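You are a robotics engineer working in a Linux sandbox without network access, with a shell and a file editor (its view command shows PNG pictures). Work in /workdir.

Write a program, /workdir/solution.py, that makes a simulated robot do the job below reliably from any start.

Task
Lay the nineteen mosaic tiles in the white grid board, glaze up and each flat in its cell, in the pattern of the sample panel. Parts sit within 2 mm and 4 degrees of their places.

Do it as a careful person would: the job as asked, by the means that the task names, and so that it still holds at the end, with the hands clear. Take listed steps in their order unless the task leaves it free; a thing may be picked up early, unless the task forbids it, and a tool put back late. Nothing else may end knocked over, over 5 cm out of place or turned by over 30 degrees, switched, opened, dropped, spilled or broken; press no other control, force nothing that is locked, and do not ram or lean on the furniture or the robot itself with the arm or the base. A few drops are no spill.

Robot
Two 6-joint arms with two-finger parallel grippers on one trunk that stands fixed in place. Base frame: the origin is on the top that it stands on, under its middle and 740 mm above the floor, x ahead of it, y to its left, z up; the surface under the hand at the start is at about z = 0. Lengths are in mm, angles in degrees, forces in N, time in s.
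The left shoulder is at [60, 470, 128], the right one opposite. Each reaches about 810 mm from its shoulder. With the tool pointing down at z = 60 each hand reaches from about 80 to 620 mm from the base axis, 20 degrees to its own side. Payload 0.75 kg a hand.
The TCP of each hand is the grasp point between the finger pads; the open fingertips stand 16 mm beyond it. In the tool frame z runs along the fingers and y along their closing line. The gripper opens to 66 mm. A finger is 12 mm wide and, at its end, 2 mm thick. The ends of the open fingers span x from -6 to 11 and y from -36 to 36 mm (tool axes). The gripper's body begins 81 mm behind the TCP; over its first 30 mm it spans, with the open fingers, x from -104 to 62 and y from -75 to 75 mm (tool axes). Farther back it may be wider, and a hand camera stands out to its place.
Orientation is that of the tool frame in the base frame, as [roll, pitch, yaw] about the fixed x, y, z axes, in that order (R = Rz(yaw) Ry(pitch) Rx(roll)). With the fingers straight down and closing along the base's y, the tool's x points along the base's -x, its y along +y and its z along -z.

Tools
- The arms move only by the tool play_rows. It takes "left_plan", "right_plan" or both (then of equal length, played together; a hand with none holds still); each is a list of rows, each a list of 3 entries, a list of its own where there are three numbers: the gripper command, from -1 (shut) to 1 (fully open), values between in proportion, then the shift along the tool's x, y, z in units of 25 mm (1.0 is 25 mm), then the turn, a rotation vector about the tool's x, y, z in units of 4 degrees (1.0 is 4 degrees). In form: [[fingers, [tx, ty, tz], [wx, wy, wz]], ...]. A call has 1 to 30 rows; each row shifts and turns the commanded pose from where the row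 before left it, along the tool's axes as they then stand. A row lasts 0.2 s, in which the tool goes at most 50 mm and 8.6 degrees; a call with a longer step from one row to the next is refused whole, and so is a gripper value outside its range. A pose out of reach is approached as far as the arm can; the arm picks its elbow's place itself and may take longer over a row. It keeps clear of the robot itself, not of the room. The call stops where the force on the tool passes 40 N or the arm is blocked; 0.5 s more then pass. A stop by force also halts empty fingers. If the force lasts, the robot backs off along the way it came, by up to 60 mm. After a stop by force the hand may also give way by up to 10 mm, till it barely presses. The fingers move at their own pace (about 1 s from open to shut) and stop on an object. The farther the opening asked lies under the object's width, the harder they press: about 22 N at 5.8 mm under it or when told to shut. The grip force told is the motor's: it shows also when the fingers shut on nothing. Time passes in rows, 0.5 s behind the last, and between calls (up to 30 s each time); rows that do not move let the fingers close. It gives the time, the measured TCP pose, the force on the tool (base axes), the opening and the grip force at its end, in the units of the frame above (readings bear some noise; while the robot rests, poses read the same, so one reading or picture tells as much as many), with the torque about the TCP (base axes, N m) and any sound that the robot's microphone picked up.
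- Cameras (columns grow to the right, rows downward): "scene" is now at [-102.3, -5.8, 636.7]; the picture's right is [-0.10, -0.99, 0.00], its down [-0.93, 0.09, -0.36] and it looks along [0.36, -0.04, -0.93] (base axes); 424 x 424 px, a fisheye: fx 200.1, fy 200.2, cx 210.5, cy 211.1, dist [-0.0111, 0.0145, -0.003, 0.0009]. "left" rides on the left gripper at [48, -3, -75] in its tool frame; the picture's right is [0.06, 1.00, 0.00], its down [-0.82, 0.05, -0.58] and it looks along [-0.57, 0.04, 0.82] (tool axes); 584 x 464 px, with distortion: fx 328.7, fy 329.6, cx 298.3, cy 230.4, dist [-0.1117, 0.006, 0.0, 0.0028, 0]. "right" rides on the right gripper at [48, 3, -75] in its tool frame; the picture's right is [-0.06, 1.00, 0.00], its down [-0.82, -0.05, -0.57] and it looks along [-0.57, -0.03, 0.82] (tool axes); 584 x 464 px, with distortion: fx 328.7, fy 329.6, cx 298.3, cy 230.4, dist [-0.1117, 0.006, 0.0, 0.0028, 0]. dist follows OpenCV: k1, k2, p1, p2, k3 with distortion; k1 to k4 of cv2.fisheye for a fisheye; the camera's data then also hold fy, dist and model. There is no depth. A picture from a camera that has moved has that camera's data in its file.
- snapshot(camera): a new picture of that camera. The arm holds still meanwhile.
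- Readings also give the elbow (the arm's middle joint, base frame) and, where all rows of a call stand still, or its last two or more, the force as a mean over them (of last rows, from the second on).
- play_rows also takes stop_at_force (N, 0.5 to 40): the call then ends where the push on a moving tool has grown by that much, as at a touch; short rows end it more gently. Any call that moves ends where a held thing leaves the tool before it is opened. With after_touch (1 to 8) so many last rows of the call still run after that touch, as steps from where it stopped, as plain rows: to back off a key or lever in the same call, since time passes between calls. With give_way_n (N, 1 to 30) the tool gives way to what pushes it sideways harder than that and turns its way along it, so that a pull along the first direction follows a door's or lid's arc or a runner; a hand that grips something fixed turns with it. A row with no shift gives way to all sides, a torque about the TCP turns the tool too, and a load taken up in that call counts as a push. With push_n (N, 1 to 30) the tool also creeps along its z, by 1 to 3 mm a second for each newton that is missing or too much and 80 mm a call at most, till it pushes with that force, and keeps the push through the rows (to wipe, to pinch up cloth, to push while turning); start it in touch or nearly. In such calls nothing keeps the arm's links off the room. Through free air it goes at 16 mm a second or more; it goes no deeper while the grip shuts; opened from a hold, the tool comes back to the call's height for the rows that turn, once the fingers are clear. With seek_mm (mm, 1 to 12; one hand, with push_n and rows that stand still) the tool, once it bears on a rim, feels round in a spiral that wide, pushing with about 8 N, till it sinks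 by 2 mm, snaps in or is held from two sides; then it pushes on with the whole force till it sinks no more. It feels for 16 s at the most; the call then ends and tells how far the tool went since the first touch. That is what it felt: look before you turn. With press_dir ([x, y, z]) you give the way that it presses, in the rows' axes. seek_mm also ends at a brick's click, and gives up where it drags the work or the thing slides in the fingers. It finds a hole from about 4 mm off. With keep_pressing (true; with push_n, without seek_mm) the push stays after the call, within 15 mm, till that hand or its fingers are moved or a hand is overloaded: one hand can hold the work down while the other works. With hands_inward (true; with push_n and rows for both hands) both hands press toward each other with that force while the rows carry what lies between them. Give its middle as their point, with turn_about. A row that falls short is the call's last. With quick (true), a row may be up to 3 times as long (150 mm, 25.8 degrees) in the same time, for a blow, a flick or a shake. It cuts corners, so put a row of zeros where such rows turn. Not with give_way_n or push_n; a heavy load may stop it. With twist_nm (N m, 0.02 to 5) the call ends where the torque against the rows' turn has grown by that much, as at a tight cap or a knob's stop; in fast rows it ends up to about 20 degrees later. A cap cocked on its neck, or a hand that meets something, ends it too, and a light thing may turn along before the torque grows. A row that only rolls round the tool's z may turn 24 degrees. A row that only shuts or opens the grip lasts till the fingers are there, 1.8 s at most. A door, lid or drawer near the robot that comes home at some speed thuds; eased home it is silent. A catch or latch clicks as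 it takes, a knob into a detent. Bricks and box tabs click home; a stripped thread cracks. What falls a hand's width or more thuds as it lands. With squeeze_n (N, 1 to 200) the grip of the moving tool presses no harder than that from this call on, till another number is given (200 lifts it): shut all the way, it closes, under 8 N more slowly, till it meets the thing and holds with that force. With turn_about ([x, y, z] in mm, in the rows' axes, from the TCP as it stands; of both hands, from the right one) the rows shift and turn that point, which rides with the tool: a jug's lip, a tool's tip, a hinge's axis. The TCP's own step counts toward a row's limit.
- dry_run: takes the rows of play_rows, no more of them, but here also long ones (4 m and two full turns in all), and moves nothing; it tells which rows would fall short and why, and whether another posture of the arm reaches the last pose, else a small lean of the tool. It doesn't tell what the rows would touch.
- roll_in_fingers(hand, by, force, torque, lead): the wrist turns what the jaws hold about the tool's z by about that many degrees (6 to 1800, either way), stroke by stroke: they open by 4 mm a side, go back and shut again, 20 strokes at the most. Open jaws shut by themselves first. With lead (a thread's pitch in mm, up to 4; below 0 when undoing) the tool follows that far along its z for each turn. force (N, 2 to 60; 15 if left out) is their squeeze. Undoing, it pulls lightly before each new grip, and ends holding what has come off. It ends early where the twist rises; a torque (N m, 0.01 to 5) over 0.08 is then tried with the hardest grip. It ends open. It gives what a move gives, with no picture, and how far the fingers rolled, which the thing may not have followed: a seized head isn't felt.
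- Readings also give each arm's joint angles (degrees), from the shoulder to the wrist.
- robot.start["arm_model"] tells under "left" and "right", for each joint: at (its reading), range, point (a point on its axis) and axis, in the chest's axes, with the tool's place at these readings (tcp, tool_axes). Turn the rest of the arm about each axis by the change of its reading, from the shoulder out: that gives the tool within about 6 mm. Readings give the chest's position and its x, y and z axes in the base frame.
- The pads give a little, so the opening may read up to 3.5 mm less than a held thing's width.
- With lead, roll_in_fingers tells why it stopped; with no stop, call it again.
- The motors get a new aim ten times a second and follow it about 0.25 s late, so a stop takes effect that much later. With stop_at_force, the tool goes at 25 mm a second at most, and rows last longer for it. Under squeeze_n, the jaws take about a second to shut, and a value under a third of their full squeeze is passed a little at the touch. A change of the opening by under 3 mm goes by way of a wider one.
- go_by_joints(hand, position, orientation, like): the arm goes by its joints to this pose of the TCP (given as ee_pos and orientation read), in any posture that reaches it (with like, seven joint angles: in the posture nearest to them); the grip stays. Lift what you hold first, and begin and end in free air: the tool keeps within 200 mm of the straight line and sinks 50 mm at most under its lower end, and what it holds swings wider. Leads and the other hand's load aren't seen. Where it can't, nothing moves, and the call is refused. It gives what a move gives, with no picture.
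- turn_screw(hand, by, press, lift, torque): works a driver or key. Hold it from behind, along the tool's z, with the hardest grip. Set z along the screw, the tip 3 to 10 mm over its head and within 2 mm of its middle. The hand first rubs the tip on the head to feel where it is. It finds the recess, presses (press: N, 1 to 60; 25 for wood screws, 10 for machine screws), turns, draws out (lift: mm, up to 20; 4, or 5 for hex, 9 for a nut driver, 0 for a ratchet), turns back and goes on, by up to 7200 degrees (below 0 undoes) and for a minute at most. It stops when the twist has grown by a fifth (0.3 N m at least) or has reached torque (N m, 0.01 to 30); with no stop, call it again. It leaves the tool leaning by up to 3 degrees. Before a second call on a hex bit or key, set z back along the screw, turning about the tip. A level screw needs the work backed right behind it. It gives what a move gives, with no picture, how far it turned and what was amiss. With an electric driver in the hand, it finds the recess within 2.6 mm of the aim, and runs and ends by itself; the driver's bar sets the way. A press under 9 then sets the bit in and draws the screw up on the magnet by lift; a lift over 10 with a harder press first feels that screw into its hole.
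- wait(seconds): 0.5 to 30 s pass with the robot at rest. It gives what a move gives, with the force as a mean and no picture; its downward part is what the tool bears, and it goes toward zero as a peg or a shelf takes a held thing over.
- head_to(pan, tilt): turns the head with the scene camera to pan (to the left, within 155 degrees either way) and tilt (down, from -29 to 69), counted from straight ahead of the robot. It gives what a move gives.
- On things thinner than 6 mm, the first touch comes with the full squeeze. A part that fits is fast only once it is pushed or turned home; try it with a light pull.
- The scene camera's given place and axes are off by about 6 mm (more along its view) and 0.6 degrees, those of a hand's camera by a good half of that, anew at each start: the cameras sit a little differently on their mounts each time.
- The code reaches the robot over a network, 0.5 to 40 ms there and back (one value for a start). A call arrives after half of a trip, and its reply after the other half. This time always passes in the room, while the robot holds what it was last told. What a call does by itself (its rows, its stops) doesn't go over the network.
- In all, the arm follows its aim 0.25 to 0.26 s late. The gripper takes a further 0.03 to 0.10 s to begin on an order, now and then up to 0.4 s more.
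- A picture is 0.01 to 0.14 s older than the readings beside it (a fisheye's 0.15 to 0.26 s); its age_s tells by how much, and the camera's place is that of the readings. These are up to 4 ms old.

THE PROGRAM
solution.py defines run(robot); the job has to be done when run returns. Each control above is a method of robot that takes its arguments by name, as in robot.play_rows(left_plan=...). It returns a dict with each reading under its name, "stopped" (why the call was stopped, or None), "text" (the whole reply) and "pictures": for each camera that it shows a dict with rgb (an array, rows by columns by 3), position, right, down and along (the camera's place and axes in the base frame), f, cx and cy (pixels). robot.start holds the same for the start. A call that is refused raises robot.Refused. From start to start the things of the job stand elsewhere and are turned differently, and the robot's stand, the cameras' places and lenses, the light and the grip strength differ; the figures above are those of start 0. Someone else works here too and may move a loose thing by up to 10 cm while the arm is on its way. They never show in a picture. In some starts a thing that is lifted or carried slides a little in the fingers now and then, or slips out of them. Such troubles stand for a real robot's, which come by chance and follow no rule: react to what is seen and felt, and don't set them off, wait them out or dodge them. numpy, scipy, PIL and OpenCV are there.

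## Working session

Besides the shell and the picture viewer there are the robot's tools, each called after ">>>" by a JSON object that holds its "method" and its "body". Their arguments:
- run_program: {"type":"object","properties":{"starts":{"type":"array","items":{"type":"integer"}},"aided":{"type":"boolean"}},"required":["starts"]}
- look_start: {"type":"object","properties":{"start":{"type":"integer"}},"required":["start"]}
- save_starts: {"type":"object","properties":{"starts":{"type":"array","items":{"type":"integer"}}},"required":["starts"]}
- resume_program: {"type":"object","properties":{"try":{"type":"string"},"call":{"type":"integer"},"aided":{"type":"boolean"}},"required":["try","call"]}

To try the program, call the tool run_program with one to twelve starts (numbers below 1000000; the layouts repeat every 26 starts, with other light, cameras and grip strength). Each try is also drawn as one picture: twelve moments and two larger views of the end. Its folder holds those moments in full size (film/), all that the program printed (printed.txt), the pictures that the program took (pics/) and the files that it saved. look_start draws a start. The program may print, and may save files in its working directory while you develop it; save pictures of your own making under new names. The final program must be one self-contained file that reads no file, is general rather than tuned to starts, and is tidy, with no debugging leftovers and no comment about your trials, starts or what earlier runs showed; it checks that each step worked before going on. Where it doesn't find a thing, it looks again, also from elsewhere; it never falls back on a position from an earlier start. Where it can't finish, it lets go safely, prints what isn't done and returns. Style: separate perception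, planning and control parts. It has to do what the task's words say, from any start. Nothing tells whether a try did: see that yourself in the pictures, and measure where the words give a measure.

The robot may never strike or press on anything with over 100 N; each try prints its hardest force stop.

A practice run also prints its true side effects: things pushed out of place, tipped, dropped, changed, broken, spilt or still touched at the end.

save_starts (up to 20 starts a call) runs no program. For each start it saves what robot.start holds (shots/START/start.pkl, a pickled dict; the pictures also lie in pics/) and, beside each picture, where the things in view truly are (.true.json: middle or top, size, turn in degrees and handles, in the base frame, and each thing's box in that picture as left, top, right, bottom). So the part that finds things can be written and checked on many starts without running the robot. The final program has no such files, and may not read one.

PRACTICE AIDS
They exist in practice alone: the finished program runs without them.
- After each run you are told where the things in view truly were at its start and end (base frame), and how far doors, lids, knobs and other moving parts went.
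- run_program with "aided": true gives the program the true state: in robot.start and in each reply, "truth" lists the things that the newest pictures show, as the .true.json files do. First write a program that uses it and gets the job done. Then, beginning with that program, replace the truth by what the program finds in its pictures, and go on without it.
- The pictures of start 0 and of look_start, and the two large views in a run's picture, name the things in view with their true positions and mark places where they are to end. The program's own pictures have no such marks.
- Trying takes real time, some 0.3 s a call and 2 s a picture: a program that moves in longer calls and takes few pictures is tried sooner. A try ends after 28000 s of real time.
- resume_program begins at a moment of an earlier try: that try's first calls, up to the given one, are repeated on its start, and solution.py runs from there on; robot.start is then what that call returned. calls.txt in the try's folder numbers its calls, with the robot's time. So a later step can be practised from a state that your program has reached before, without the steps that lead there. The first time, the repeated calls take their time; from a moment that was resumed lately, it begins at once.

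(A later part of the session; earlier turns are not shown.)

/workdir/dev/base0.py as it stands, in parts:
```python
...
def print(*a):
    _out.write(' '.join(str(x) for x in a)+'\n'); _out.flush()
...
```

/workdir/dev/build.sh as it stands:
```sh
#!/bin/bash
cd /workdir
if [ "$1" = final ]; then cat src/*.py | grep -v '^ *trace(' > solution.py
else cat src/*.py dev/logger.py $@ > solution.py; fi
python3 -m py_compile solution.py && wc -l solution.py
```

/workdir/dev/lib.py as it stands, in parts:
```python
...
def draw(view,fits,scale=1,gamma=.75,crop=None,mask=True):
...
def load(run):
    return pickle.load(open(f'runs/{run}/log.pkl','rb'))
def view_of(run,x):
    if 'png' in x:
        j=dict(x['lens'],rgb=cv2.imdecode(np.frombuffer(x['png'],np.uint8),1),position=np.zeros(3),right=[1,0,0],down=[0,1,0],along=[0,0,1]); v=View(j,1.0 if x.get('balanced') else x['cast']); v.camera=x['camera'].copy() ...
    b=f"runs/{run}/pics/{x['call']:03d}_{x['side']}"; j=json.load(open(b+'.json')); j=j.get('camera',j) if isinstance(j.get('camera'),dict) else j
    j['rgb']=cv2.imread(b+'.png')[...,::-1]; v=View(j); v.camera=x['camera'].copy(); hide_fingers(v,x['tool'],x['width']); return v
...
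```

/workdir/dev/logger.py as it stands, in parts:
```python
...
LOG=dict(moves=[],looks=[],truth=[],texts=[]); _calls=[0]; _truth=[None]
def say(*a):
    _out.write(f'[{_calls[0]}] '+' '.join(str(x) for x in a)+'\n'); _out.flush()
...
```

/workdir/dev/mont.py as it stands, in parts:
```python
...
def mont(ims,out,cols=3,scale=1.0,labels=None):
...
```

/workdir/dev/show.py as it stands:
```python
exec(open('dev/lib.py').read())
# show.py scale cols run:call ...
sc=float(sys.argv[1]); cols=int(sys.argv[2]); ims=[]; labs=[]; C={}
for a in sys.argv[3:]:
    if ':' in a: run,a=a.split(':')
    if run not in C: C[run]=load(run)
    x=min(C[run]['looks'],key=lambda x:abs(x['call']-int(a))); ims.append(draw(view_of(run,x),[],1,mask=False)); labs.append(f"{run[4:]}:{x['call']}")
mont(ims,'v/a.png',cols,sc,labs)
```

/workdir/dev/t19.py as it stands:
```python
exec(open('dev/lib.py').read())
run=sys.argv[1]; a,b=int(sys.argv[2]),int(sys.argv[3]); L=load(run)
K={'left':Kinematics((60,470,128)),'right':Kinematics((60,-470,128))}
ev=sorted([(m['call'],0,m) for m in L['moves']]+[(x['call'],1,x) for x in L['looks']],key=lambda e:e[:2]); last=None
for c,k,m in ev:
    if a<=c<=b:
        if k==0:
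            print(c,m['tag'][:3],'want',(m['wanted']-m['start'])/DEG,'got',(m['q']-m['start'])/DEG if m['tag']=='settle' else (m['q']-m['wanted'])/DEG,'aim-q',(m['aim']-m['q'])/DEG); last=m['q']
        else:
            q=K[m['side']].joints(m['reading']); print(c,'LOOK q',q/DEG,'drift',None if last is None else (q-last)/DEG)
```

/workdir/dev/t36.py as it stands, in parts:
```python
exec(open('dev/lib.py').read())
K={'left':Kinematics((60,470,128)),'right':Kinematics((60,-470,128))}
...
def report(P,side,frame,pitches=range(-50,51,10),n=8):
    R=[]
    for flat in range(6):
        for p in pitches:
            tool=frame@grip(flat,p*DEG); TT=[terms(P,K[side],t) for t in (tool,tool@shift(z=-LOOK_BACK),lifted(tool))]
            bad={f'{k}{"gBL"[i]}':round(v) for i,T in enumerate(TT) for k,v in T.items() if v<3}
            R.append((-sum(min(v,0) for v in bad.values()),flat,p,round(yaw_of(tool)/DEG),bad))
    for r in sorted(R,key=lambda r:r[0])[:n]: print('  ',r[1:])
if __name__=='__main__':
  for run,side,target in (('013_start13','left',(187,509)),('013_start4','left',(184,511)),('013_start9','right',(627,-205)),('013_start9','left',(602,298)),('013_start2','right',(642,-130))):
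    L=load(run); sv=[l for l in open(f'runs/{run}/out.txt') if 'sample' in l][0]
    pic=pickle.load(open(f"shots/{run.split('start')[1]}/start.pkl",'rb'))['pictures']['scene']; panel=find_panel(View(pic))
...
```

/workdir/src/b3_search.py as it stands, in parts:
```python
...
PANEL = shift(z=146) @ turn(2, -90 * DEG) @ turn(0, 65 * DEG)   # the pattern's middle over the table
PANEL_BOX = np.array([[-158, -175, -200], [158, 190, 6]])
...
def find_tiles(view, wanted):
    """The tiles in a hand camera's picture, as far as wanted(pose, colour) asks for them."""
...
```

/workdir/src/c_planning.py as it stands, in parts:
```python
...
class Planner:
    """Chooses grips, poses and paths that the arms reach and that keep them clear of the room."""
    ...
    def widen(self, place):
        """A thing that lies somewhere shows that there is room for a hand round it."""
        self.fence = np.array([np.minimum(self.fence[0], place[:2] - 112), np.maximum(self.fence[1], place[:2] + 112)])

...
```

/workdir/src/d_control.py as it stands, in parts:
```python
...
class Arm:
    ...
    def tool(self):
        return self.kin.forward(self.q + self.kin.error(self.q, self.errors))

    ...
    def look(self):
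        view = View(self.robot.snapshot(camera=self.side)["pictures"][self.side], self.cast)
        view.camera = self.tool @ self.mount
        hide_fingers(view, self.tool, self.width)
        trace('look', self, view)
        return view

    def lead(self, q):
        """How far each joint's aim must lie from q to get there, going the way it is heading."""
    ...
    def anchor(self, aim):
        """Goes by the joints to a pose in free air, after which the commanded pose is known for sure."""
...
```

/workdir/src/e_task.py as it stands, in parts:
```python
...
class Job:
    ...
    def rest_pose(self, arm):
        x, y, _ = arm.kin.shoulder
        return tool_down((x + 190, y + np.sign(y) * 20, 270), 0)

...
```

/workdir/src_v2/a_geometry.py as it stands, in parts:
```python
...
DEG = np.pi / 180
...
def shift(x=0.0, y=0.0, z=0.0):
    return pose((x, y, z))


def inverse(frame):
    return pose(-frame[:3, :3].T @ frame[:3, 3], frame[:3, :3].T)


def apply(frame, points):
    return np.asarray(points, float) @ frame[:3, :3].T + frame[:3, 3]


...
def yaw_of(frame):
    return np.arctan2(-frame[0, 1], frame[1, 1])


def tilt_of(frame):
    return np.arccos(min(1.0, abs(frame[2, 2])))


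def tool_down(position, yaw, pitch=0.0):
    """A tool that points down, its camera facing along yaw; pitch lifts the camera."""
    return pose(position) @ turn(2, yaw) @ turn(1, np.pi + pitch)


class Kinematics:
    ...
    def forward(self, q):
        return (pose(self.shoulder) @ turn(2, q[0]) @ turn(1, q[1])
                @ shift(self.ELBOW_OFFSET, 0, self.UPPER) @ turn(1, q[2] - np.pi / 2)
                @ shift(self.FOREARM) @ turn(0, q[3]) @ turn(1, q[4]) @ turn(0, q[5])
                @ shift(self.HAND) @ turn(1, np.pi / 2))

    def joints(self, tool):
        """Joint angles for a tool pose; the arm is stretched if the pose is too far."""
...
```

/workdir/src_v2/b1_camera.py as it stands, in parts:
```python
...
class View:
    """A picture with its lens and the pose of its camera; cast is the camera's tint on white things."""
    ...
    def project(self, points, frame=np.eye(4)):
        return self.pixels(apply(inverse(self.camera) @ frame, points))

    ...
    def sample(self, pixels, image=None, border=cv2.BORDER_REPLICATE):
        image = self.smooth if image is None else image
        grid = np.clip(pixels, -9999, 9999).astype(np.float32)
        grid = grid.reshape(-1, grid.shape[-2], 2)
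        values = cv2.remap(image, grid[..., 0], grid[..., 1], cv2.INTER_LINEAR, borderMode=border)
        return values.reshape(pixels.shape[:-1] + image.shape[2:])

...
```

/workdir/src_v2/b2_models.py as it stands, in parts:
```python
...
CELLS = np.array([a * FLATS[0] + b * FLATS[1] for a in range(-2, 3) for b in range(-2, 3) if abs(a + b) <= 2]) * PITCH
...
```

```bash
cd /workdir && cat > dev/t37.py <<'EOF'
__name__='x'; exec(open('dev/t36.py').read())
import re
def planner_of(run):
    L=load(run)
    x=[l for l in open(f'runs/{run}/out.txt') if ' sample ' in l][-1]; p=[float(a) for a in re.findall(r'\[([^\]]*)\]',x)[-1].split()]
    v=View(dict(json.load(open(sorted(glob.glob(f'runs/{run}/pics/*scene.json'))[0])),rgb=cv2.imread(sorted(glob.glob(f'runs/{run}/pics/*scene.png'))[0])[...,::-1])) if 0 else None
    P=Planner(K,shift(*p[:2])@PANEL)
    for l in open(f'runs/{run}/out.txt'):
        if ']   tile ' in l: P.widen(np.array([float(a) for a in re.findall(r'\[([^\]]*)\]',l)[1].split()]))
    return L,P
ims=[]
for run,side,target in (('013_start13','left',(187,509)),('013_start4','left',(184,511)),('013_start9','right',(627,-205)),('013_start9','left',(602,298)),('013_start2','right',(642,-130)),('013_start0','left',(556,303))):
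    L,P=planner_of(run)
    for x in L['looks'][::-1]:
        if np.linalg.norm(x['camera'][:2,3]-target)<400 and x['opening']>60:
            v=view_of(run,x); T=find_tiles(v,lambda f,c:np.linalg.norm(f[:2,3]-target)<25)
            if T: best=T[0]; break
    print(run,side,best.place,round(yaw_of(best.frame)/DEG),round(tilt_of(best.frame)/DEG),'panel',P.panel[:2,3],P.fence.ravel().round(),x['call']); report(P,side,best.frame,n=4)
    im=draw(v,[],1,mask=False); cv2.circle(im,tuple(v.project(best.place).astype(int).tolist()),4,(0,0,255),-1); ims.append(im)
mont(ims,'v/a.png',3,.7,['']*6)
EOF
rm -f v/a.png; python3 dev/t37.py
```

```text
013_start13 left [187.59 508.73  10.51] -29 0 panel [596.  85.] [-300. -605.  745.  708.] 900
   (2, 20, 1, {'footg': -1})
   (2, 30, 1, {'tableg': -2})
   (2, 10, 1, {'footg': -9})
   (3, 20, 61, {'footg': -19, 'postsg': 0, 'fenceB': 1, 'postsL': 0})
013_start4 left [183.96 510.59   6.12] 9 0 panel [572. 100.] [-300. -605.  667.  708.] 860
   (2, 20, 39, {'footg': -8})
   (2, 30, 39, {'tableg': -7, 'footg': -1, 'fenceB': 3})
   (2, 10, 39, {'footg': -16})
   (1, 20, -21, {'footg': -19, 'postsg': 3, 'postsL': 3})
013_start9 right [ 627.01 -204.84   15.71] -10 23 panel [584. 100.] [-300. -605.  739.  714.] 876
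   (2, -50, 17, {})
   (2, -40, 17, {})
   (5, 40, -163, {'j6g': -9, 'j6B': -9, 'j6L': -8})
   (5, 50, -163, {'tableg': -1, 'j6g': -9, 'j6B': -9, 'j6L': -8})
013_start9 left [601.44 298.52  10.46] 15 1 panel [584. 100.] [-300. -605.  739.  714.] 864
   (3, 30, 105, {'tableg': -1})
   (3, 20, 105, {'panelg': -4, 'postsg': -5, 'panelL': -4, 'postsL': 3})
   (0, -40, -75, {'tableg': -14})
   (0, -30, -75, {'postsg': -14, 'postsL': -6})
013_start2 right [ 641.19 -128.66    4.97] 23 0 panel [614. 103.] [-300. -836.  755.  711.] 1055
   (5, 30, -127, {'tableg': -6})
   (2, -30, 53, {'tableg': -1, 'panelg': -8, 'postsg': -9, 'postsL': 3})
   (2, -40, 53, {'tableg': -19})
   (5, 40, -127, {'tableg': -31})
013_start0 left [552.58 302.85   9.01] -8 1 panel [590.  91.] [-300. -605.  739.  668.] 229
   (1, -30, -38, {'tableg': 1})
   (3, 20, 82, {})
   (4, 20, 142, {})
   (4, 10, 142, {'panelg': 2, 'postsg': -1})
```

View /workdir/v/a.png

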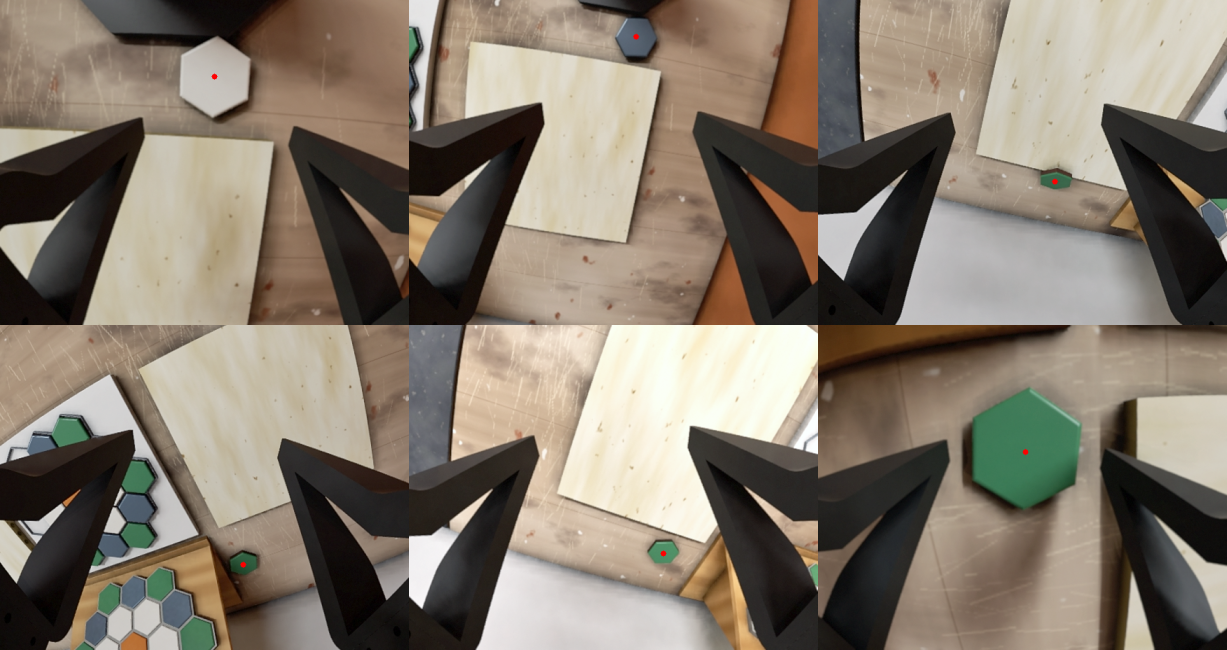

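```bash
cd /workdir && cat > dev/exp8.py <<'EOF'
def _run(robot):
    job=Job(robot); L,R=job.arms['left'],job.arms['right']
    for arm in (L,R): arm.anchor(job.rest_pose(arm))
    R.anchor(tool_down((200,-200,130),(63+160)*DEG,-50*DEG))
    for yaw in (-27,-117,-72,-207,63):
        T=tool_down((300,70,110),yaw*DEG); L.anchor(L.kin.forward(L.kin.joints(T)+L.lead(L.kin.joints(T))))
        v=R.look(); LOG['looks'][-1]['other']=L.tool; say(L.tool[:3,3],yaw_of(L.tool)/DEG)
EOF
dev/build.sh dev/exp8.py
```

```text
1816 solution.py
```

>>> {"method": "run_program", "body": {"starts": [4]}}

```text
start 4: the program ran to its end; ended at 17 s after 13 calls; force stops 0; side effects: none; picture: runs/014_start4/film.png
truly, at the start (base frame, mm): grid board middle [295.0, 75.0, 10.0], turned 176.0 degrees; mosaic tile middle [253.0, -411.0, 16.0], turned -3.0 degrees; mosaic tile middle [555.0, 420.0, 5.0], turned 171.0 degrees; mosaic tile middle [494.0, 331.0, 20.0], turned 153.0 degrees; mosaic tile middle [446.0, -399.0, 14.0], turned 63.0 degrees; mosaic tile middle [281.0, 329.0, 20.0], turned 80.0 degrees; mosaic tile middle [394.0, 491.0, 20.0], turned -91.0 degrees; mosaic tile middle [278.0, -261.0, 20.0], turned -91.0 degrees; mosaic tile middle [459.0, -298.0, 20.0], turned 69.0 degrees; mosaic tile middle [197.0, 308.0, 5.0], turned -93.0 degrees; mosaic tile middle [488.0, -175.0, 20.0], turned -52.0 degrees; mosaic tile middle [502.0, 594.0, 5.0], turned 174.0 degrees; mosaic tile middle [149.0, -198.0, 20.0], turned 107.0 degrees; mosaic tile middle [353.0, -388.0, 20.0], turned -80.0 degrees; mosaic tile middle [352.0, -253.0, 20.0], turned -168.0 degrees; mosaic tile middle [377.0, 585.0, 5.0], turned -179.0 degrees
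truly, at the end (base frame, mm): grid board middle [295.0, 75.0, 10.0], turned 176.0 degrees; mosaic tile middle [253.0, -411.0, 16.0], turned -3.0 degrees; mosaic tile middle [555.0, 420.0, 5.0], turned 171.0 degrees; mosaic tile middle [494.0, 331.0, 20.0], turned 153.0 degrees; mosaic tile middle [446.0, -399.0, 14.0], turned 63.0 degrees; mosaic tile middle [281.0, 329.0, 20.0], turned 80.0 degrees; mosaic tile middle [394.0, 491.0, 20.0], turned -91.0 degrees; mosaic tile middle [278.0, -261.0, 20.0], turned -91.0 degrees; mosaic tile middle [197.0, 308.0, 5.0], turned -93.0 degrees; mosaic tile middle [502.0, 594.0, 5.0], turned 174.0 degrees; mosaic tile middle [149.0, -198.0, 20.0], turned 107.0 degrees; mosaic tile middle [353.0, -388.0, 20.0], turned -80.0 degrees; mosaic tile middle [352.0, -253.0, 20.0], turned -168.0 degrees; mosaic tile middle [377.0, 585.0, 5.0], turned -179.0 degrees; mosaic tile middle [112.0, -340.0, 5.0], turned 35.0 degrees; mosaic tile middle [198.0, 405.0, 5.0], turned 67.0 degrees
```

```bash
cd /workdir && cat > dev/t38.py <<'EOF'
exec(open('dev/lib.py').read())
L=load('014_start4'); ims=[]
for x in L['looks'][:4]:
    v=view_of(0,x); T=x['other']
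    eye=apply(inverse(T),v.camera[:3,3]); side=abs(eye[1])>abs(eye[0])
    a,z=np.meshgrid(np.arange(-150,150,.5),np.arange(-260,40,.5))
    P=np.dstack([a,0*a,z]) if side else np.dstack([0*a,a,z])
    im=(255*(np.clip(v.sample(v.project(P,T),v.rgb),0,255)[...,::-1]/255)**.5).astype(np.uint8).copy()
    for g in range(-150,151,50): cv2.line(im,(2*(g+150),0),(2*(g+150),600),(0,200,255),1); cv2.putText(im,str(g),(2*(g+150)+2,590),0,.45,(0,255,255))
    for g in range(-250,41,50): cv2.line(im,(0,2*(g+260)),(600,2*(g+260)),(0,200,255),1); cv2.putText(im,str(g),(2,2*(g+260)-2),0,.45,(0,255,255))
    print(eye); ims.append(im)
mont([ims[0],ims[1],ims[3]],'v/a.png',3,.75,['']*4)
EOF
rm -f v/a.png; python3 dev/t38.py
```

```text
[ -68.71 -209.71  -17.59]
[-207.76   66.41  -17.22]
[-194.87  -97.1   -16.85]
[ 65.55 207.18 -17.05]
```

View /workdir/v/a.png

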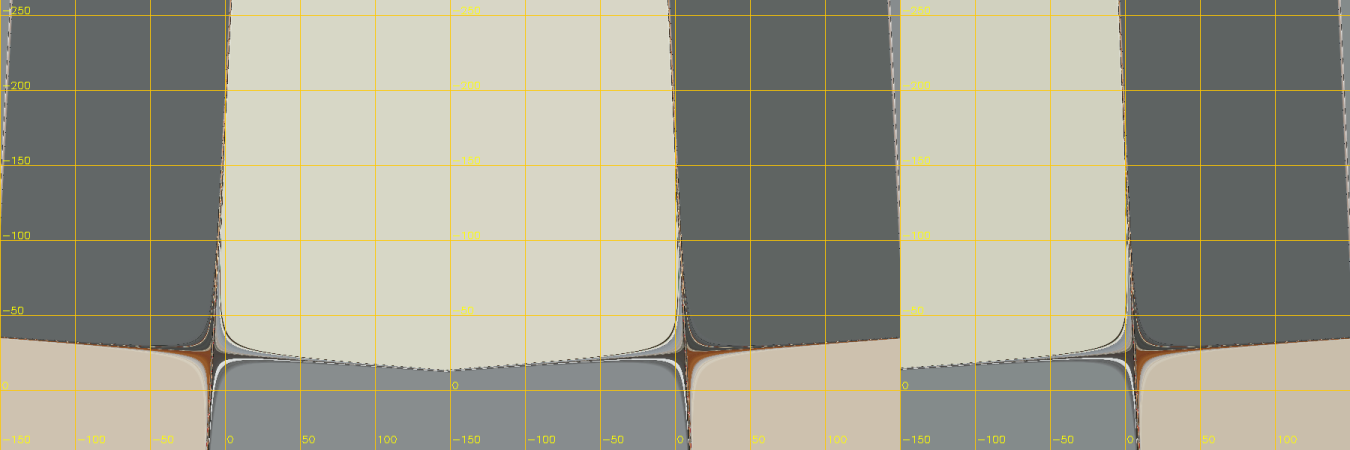

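```bash
cd /workdir && sed -i 's/tool_down((200,-200,130),(63+160)\*DEG,-50\*DEG)/tool_down((200,-180,130),70*DEG,-50*DEG)/; s/(-27,-117,-72,-207,63)/(-20,-110,-200,70)/' dev/exp8.py && dev/build.sh dev/exp8.py && sed -i 's/014_start4/015_start4/; s/\[ims\[0\],ims\[1\],ims\[3\]\],.v\/a.png.,3,.75/ims[:4],"v\/a.png",2,.8/' dev/t38.py
```

```text
1816 solution.py
```

>>> {"method": "run_program", "body": {"starts": [4], "aided": true}}

```text
start 4: the program ran to its end; ended at 15 s after 11 calls; force stops 0; side effects: none; picture: runs/015_start4/film.png
truly, at the start (base frame, mm): grid board middle [295.0, 75.0, 10.0], turned 176.0 degrees; mosaic tile middle [253.0, -411.0, 16.0], turned -3.0 degrees; mosaic tile middle [555.0, 420.0, 5.0], turned 171.0 degrees; mosaic tile middle [494.0, 331.0, 20.0], turned 153.0 degrees; mosaic tile middle [446.0, -399.0, 14.0], turned 63.0 degrees; mosaic tile middle [281.0, 329.0, 20.0], turned 80.0 degrees; mosaic tile middle [394.0, 491.0, 20.0], turned -91.0 degrees; mosaic tile middle [278.0, -261.0, 20.0], turned -91.0 degrees; mosaic tile middle [459.0, -298.0, 20.0], turned 69.0 degrees; mosaic tile middle [197.0, 308.0, 5.0], turned -93.0 degrees; mosaic tile middle [488.0, -175.0, 20.0], turned -52.0 degrees; mosaic tile middle [502.0, 594.0, 5.0], turned 174.0 degrees; mosaic tile middle [149.0, -198.0, 20.0], turned 107.0 degrees; mosaic tile middle [353.0, -388.0, 20.0], turned -80.0 degrees; mosaic tile middle [352.0, -253.0, 20.0], turned -168.0 degrees; mosaic tile middle [377.0, 585.0, 5.0], turned -179.0 degrees
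truly, at the end (base frame, mm): grid board middle [295.0, 75.0, 10.0], turned 176.0 degrees; mosaic tile middle [253.0, -411.0, 16.0], turned -3.0 degrees; mosaic tile middle [555.0, 420.0, 5.0], turned 171.0 degrees; mosaic tile middle [494.0, 331.0, 20.0], turned 153.0 degrees; mosaic tile middle [446.0, -399.0, 14.0], turned 63.0 degrees; mosaic tile middle [281.0, 329.0, 20.0], turned 80.0 degrees; mosaic tile middle [394.0, 491.0, 20.0], turned -91.0 degrees; mosaic tile middle [278.0, -261.0, 20.0], turned -91.0 degrees; mosaic tile middle [459.0, -298.0, 20.0], turned 69.0 degrees; mosaic tile middle [197.0, 308.0, 5.0], turned -93.0 degrees; mosaic tile middle [488.0, -175.0, 20.0], turned -52.0 degrees; mosaic tile middle [502.0, 594.0, 5.0], turned 174.0 degrees; mosaic tile middle [149.0, -198.0, 20.0], turned 107.0 degrees; mosaic tile middle [353.0, -388.0, 20.0], turned -80.0 degrees; mosaic tile middle [352.0, -253.0, 20.0], turned -168.0 degrees; mosaic tile middle [377.0, 585.0, 5.0], turned -179.0 degrees
```

```bash
cd /workdir && rm -f v/a.png; python3 dev/t38.py
```

```text
[  10.58 -360.06  -23.16]
[-357.35  -13.37  -20.49]
[-13.93 357.3  -21.32]
[357.26   9.68 -21.56]
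```

View /workdir/v/a.png

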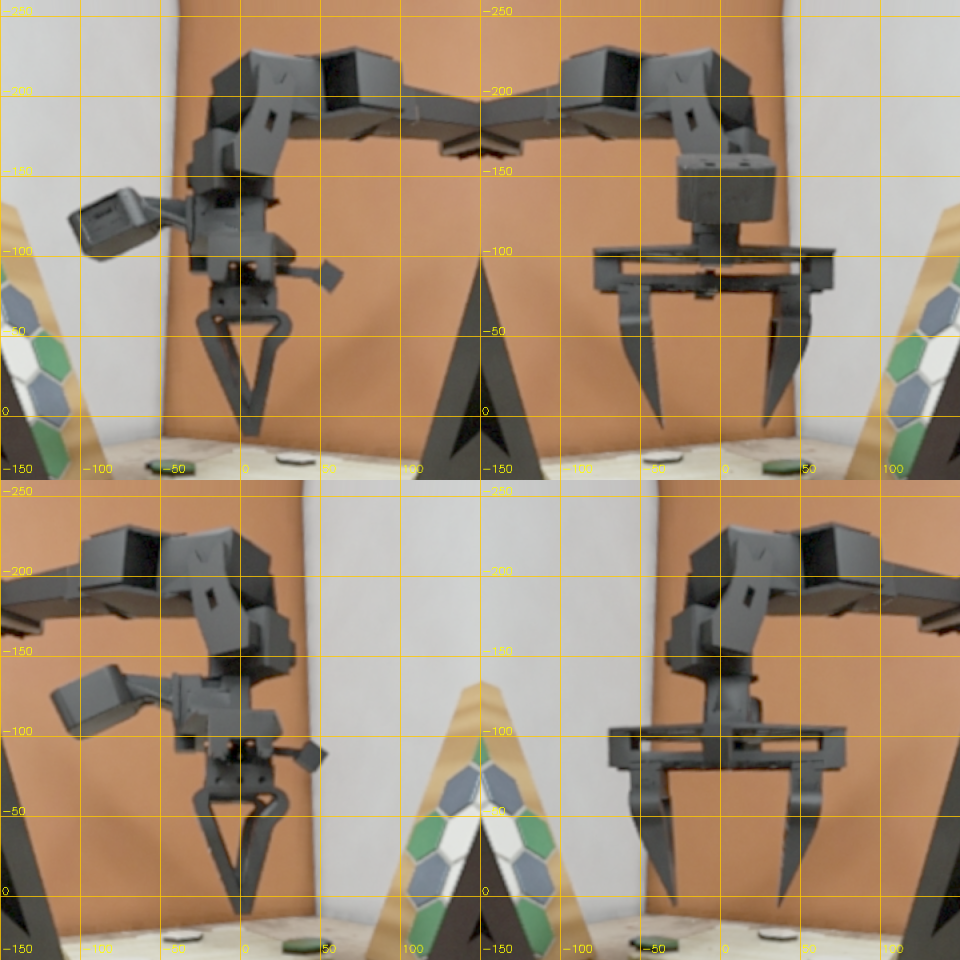

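```bash
cd /workdir && cat > dev/t39.py <<'EOF'
exec(open('dev/lib.py').read())
import re
ims=[]
for run,yaw in (('013_start9',0),('013_start2',0),('013_start0',0)):
    L=load(run); x=[l for l in open(f'runs/{run}/out.txt') if ' sample ' in l][-1]; p=[float(a) for a in re.findall(r'\[([^\]]*)\]',x)[-1].split()]
    panel=shift(*p[:2])@PANEL
    C=np.array(list(itertools.product(*PANEL_BOX.T)))
    for sgn in (-1,1):
        best=None
        for x in L['looks']:
            cam=x['camera']; e=apply(inverse(panel),cam[:3,3]); pt=apply(inverse(cam)@panel,[sgn*158,-110,-40])
            if pt[2]>50 and abs(pt[0]/pt[2])<.45 and -.6<pt[1]/pt[2]<.1 and x['opening']>60:
                sc=sgn*e[0]/np.linalg.norm(pt)-np.linalg.norm(pt)/400
                if best is None or sc>best[0]: best=sc,x
        if best is None: continue
        v=view_of(run,best[1]); im=draw(v,[],1,mask=False)
        for a,b in itertools.combinations(C,2):
            if (a!=b).sum()==1 and max(a[2],b[2])>0:
                P=np.linspace(a,b,40); ok=apply(inverse(v.camera)@panel,P)[:,2]>40
                for q in v.project(P,panel)[ok]: cv2.circle(im,tuple(q.astype(int).tolist()),1,(0,0,255),-1)
        for q in v.project(CELLS,panel): cv2.circle(im,tuple(q.astype(int).tolist()),2,(255,0,255),-1)
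        ims.append(im)
mont(ims,'v/a.png',3,.75,['']*6)
EOF
rm -f v/a.png; python3 dev/t39.py
```

```text
(no output)
```

View /workdir/v/a.png

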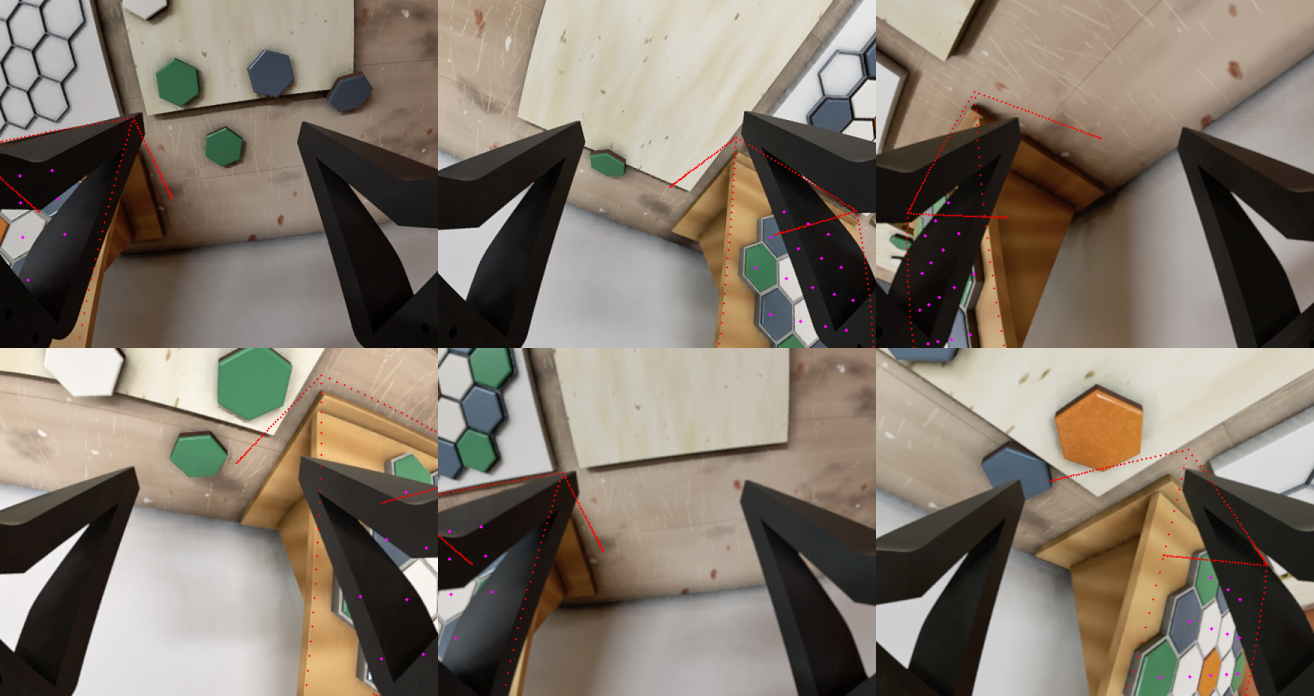

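```bash
cd /workdir && f(){ awk -v a=$2 -v b=$3 '{c=substr($1,2)+0} c>=a&&c<=b' runs/013_start$1/out.txt | grep -vE "${4:-zzzz}" | cut -c1-${5:-130}; }; echo == 0; f 0 695 1095 'tile |board|held|apparent|lay |SEATING|RELEASE|opening' 120 | grep -E 'MOVE|SETB|aim|settled 6' | head -48; echo == 20; f 20 735 765 'tile |apparent|opening' 200
```

```text
== 0
[702] MOVE 17 right blue [ 623.7 -149.5    4.8] tilt 0 pitch 20 cell 1 cost 6.8
[705]   aim 4.5 4.5 [0.  0.6 0.  0.3 0.2 0. ] 5
[714]   settled 6 4.38 [-2.2 -0.4 -4.4 -1.2  0.2  0.1]
[714] SETBACK the fingers don't get down beside a tile
[715] MOVE 17 right blue [ 622.7 -149.3    9.4] tilt 0 pitch 20 cell 1 cost 12.8
[717]   aim 8.6 8.6 [0.  0.4 0.  0.3 0.1 0. ] 5
[729]   settled 6 3.06 [-1.4 -0.9 -3.1 -0.3  0.7  0.6]
[729] SETBACK the fingers don't get down beside a tile
[731] MOVE 17 right blue [ 622.6 -149.5    9.6] tilt 0 pitch 20 cell 1 cost 18.8
[733]   aim 12.6 12.6 [0.  0.3 0.  0.3 0.1 0. ] 5
[747]   settled 6 3.6 [-1.5  0.2 -3.6  1.3  0.8  1. ]
[747] SETBACK the fingers don't get down beside a tile
[749] MOVE 17 right blue [ 622.7 -149.3    9.4] tilt 1 pitch 20 cell 1 cost 24.8
[751]   aim 16.6 16.6 [0.  0.3 0.  0.3 0.1 0. ] 5
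[763]   settled 6 3.51 [-1.6 -0.6 -3.5  1.1  1.1  1.1]
[763] SETBACK the fingers don't get down beside a tile
[859] SETBACK no clear way for the left arm
[949] SETBACK no clear way for the right arm
[955] MOVE 17 right blue [ 622.6 -149.7    9.4] tilt 1 pitch 20 cell 1 cost 30.7
[958]   aim 20.7 20.7 [0.  0.3 0.  0.3 0.1 0. ] 5
[970]   settled 6 2.97 [-1.7  0.4 -3.  -0.8  1.   0.9]
[970] SETBACK the fingers don't get down beside a tile
[972] MOVE 17 right blue [ 622.6 -149.7    9.5] tilt 0 pitch 20 cell 1 cost 36.7
[974]   aim 24.6 24.6 [0.  0.4 0.  0.3 0.1 0. ] 5
[988]   settled 6 3.21 [-1.8  0.1 -3.2  0.6  1.2  1. ]
[988] SETBACK the fingers don't get down beside a tile
[990] MOVE 17 right blue [ 622.7 -149.5    9.3] tilt 1 pitch 20 cell 1 cost 42.8
[992]   aim 28.7 28.7 [0.  0.3 0.  0.3 0.1 0. ] 5
[1006]   settled 6 3.42 [-1.3  0.6 -3.4 -1.   1.5  0.9]
[1006] SETBACK the fingers don't get down beside a tile
[1008] MOVE 17 right blue [ 622.6 -149.5    9.1] tilt 0 pitch 20 cell 1 cost 48.8
[1010]   aim 32.6 32.6 [0.  0.3 0.  0.3 0.1 0. ] 5
[1024]   settled 6 3.41 [-1.4  0.5 -3.4 -0.3  1.4  0.7]
[1024] SETBACK the fingers don't get down beside a tile
[1026] MOVE 17 right blue [ 622.6 -149.3    9.4] tilt 0 pitch 20 cell 1 cost 54.8
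[1028]   aim 36.6 36.6 [0.  0.3 0.  0.3 0.1 0. ] 5
[1039]   settled 6 3.67 [-1.4  0.4 -3.7 -0.9  1.8  0.5]
[1039] SETBACK the fingers don't get down beside a tile
[1041] MOVE 17 right blue [ 622.5 -149.4    9.1] tilt 0 pitch 20 cell 1 cost 60.8
[1043]   aim 40.6 40.6 [0.  0.6 0.  0.3 0.2 0. ] 5
[1055]   settled 6 2.9 [-1.2 -0.4 -2.9  0.2  0.5  0.5]
[1055] SETBACK the fingers don't get down beside a tile
[1057] MOVE 17 right blue [ 622.7 -149.5    9.2] tilt 1 pitch 20 cell 1 cost 66.8
[1059]   aim 44.6 44.6 [0.  0.6 0.  0.3 0.1 0. ] 5
[1071]   settled 6 2.67 [-1.7  1.3 -2.7  0.5  1.2  1.1]
[1071] SETBACK the fingers don't get down beside a tile
[1073] MOVE 17 right blue [ 622.7 -149.5    9.3] tilt 0 pitch 20 cell 1 cost 72.8
[1075]   aim 48.7 48.7 [0.  0.3 0.  0.3 0.1 0. ] 5
== 20
[736]   settled 3 0.85 [-0.   0.4  0.9  0.5  0.4  0. ]
[737]   held kept 0.75 [-0.1  0.  -0. ]
[737]   held tips [ 0.4  0.2 -8.5] pitch -1.2 roll -0.5 yaw 0.3 w 49.9
[737]   board fit 0.81 171 rival -0.3 offset 0.5
[737]   board [257.3 115.8  15.3] 173.97 0.11
[737]   lay 3 [ 0.  -0.9 -1.2 -0.6 -0.4  0. ]
[737] RELEASE [ 0.  -0.9 -1.2 -0.6 -0.4  0. ]
[745]   board fit 0.86 273 rival -0.3 offset 3.3
[745]   board [256.8 119.1  15.6] 174.0 0.53
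[747]   board fit 0.85 251 rival -0.31 offset 0.8
[747]   board [257.1 119.3  14.9] 173.85 0.51
[747] SEATING 10 white [ 0.2  0.1 -0.5] [0. 0. 0.] true [220.0, 71.0, 21.0] tilt 0
[747] MOVE 14 left white [218.7 555.2  19.6] tilt 45 pitch 20 cell 5 cost 4.6
[750]   aim inf 9.6 [0.3 0.9 0.  0.  0.9 0.7] 3
[750] MOVE 14 left white [216.  558.8   9.8] tilt 1 pitch 0 cell 5 cost 6.2
[752]   aim 6.0 6.0 [0.  0.3 0.  0.  0.4 0.6] 2
[754]   near [-0.9 -2.4 13.8] 1.0 [215.  559.1   9.4]
[757]   settled 2 0.86 [-0.5 -0.7  0.6 -0.3 -0.3 -0.2]
[758] TEXT left joints allow a turn about the tool's z of: [70.0, -20.0] | stops so far: 1, the hardest at 48 N | stopped in row 3 (left hand): the force on the tool passed its limit at 48 N (the read
[760] SETBACK the left arm was stopped: stopped in row 3 (left hand): the force on the tool passed its limit at 48 N (the readings are from after the stop); the commanded pose is now the measured one
[761] MOVE 14 left white [215.  559.1   9.4] tilt 1 pitch 10 cell 5 cost 6.4
[763]   aim 7.9 7.9 [0.  0.1 0.  0.  0.8 0.6] 1
[765]   near [-0.  -0.4 12.7] 0.6 [214.2 560.    9.9]
```

```bash
cd /workdir && python3 dev/t19.py 013_start20 752 760 | cut -c1-200; grep -E '^(75[5-9]|760)' runs/013_start20/calls.txt | cut -c1-260; python3 dev/t19.py 013_start0 1059 1072 | cut -c1-200; rm -f v/a.png; python3 dev/show.py 0.7 3 013_start0:707 1061 013_start20:754 013_start2:334 584 854
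```

```text
752 LOOK q [ 32.77 -27.92 143.25  -4.4   67.15 -21.03] drift None
753 fol want [ -0.53   6.41   7.8    0.16 -15.69   0.38] got [-0.11 -0.09  0.05 -0.2   0.13  0.22] aim-q [-0.1   0.21  0.14  0.   -0.51 -0.02]
754 LOOK q [ 32.13 -21.61 151.1   -4.44  51.6  -20.43] drift [0. 0. 0. 0. 0. 0.]
756 set want [ 0.69  2.09  0.    0.   -1.33  0.47] got [ 0.78  1.54  0.07 -0.09 -1.59  0.54] aim-q [ 0.12  0.66 -0.32  0.01 -0.11  0.13]
757 set want [0.   0.56 0.   0.   0.   0.  ] got [ 0.1   0.69 -0.05 -0.02 -0.09  0.03] aim-q [-0.13  0.21 -0.19 -0.06  0.15  0.02]
755 1107.0 s play_rows
756 1107.8 s play_rows
757 1108.5 s play_rows
758 1109.6 s play_rows
759 1111.3 s play_rows
760 1112.0 s go_by_joints
1059 LOOK q [ 26.39  45.    49.71   7.32  66.89 156.21] drift None
1060 fol want [ 1.46  8.74 -7.21 -1.09 -1.95  1.47] got [-0.01  0.18 -0.07  0.03 -0.43 -0.22] aim-q [ 0.22 -0.57 -0.79 -0.17  0.06  0.36]
1061 LOOK q [ 27.84  53.92  42.44   6.26  64.51 157.46] drift [0. 0. 0. 0. 0. 0.]
1063 set want [0.  0.  0.7 0.  0.  0.4] got [0.   0.04 0.09 0.   0.31 0.35] aim-q [-0.   -1.79  0.64 -0.   -0.44  0.18]
1064 set want [ 0.    0.    0.71  0.   -0.61  0.  ] got [-0.   -0.02  0.93  0.11 -0.78 -0.14] aim-q [ 0.   -1.73  0.06 -0.11 -0.2   0.15]
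1065 fol want [-0.28  0.62  0.79  0.92 -1.32 -0.87] got [-0.07 -0.02  0.1  -0.15 -0.12  0.42] aim-q [-0.14 -0.37  0.1   0.29 -0.19 -0.55]
1066 set want [ 0.    0.    0.59  0.45 -0.67 -0.72] got [-0.16 -0.13  0.5   0.54 -0.72 -0.53] aim-q [ 0.16 -1.61  0.28  0.04 -0.26 -0.32]
1067 set want [ 0.73  0.    0.   -2.04  0.27  1.41] got [ 0.42 -0.17  0.1  -1.55 -0.07  1.31] aim-q [ 0.51 -1.58 -0.37 -0.65  0.49  0.21]
1068 set want [ 0.    0.    0.54  0.64 -0.43 -0.84] got [-0.02 -0.2   0.49  0.21 -0.68 -0.7 ] aim-q [ 0.11 -1.55  0.27  0.43  0.03 -0.32]
1069 set want [ 0.    0.    0.43  0.52  0.   -0.21] got [-0.17  0.06 -0.02  0.66  0.1  -0.01] aim-q [ 0.26 -1.8   0.69  0.03  0.   -0.45]
1070 set want [ 0.6   0.    0.   -1.67  0.44  1.06] got [ 0.41 -0.17  0.15 -1.56 -0.08  1.31] aim-q [ 0.52 -1.57 -0.27 -0.41  0.86 -0.16]
1071 set want [ 0.    0.    0.53  0.67 -0.38 -0.9 ] got [-0.1  -0.2   0.48  0.39 -0.47 -0.3 ] aim-q [ 0.25 -1.54  0.48  0.38  0.08 -0.98]
1072 fol want [ 0.   -1.85 -7.   -0.49  8.79  1.17] got [-0.03  0.08 -0.07  0.16  0.04 -0.18] aim-q [ 0.03 -3.16 -0.8  -0.3   0.07  0.32]
```

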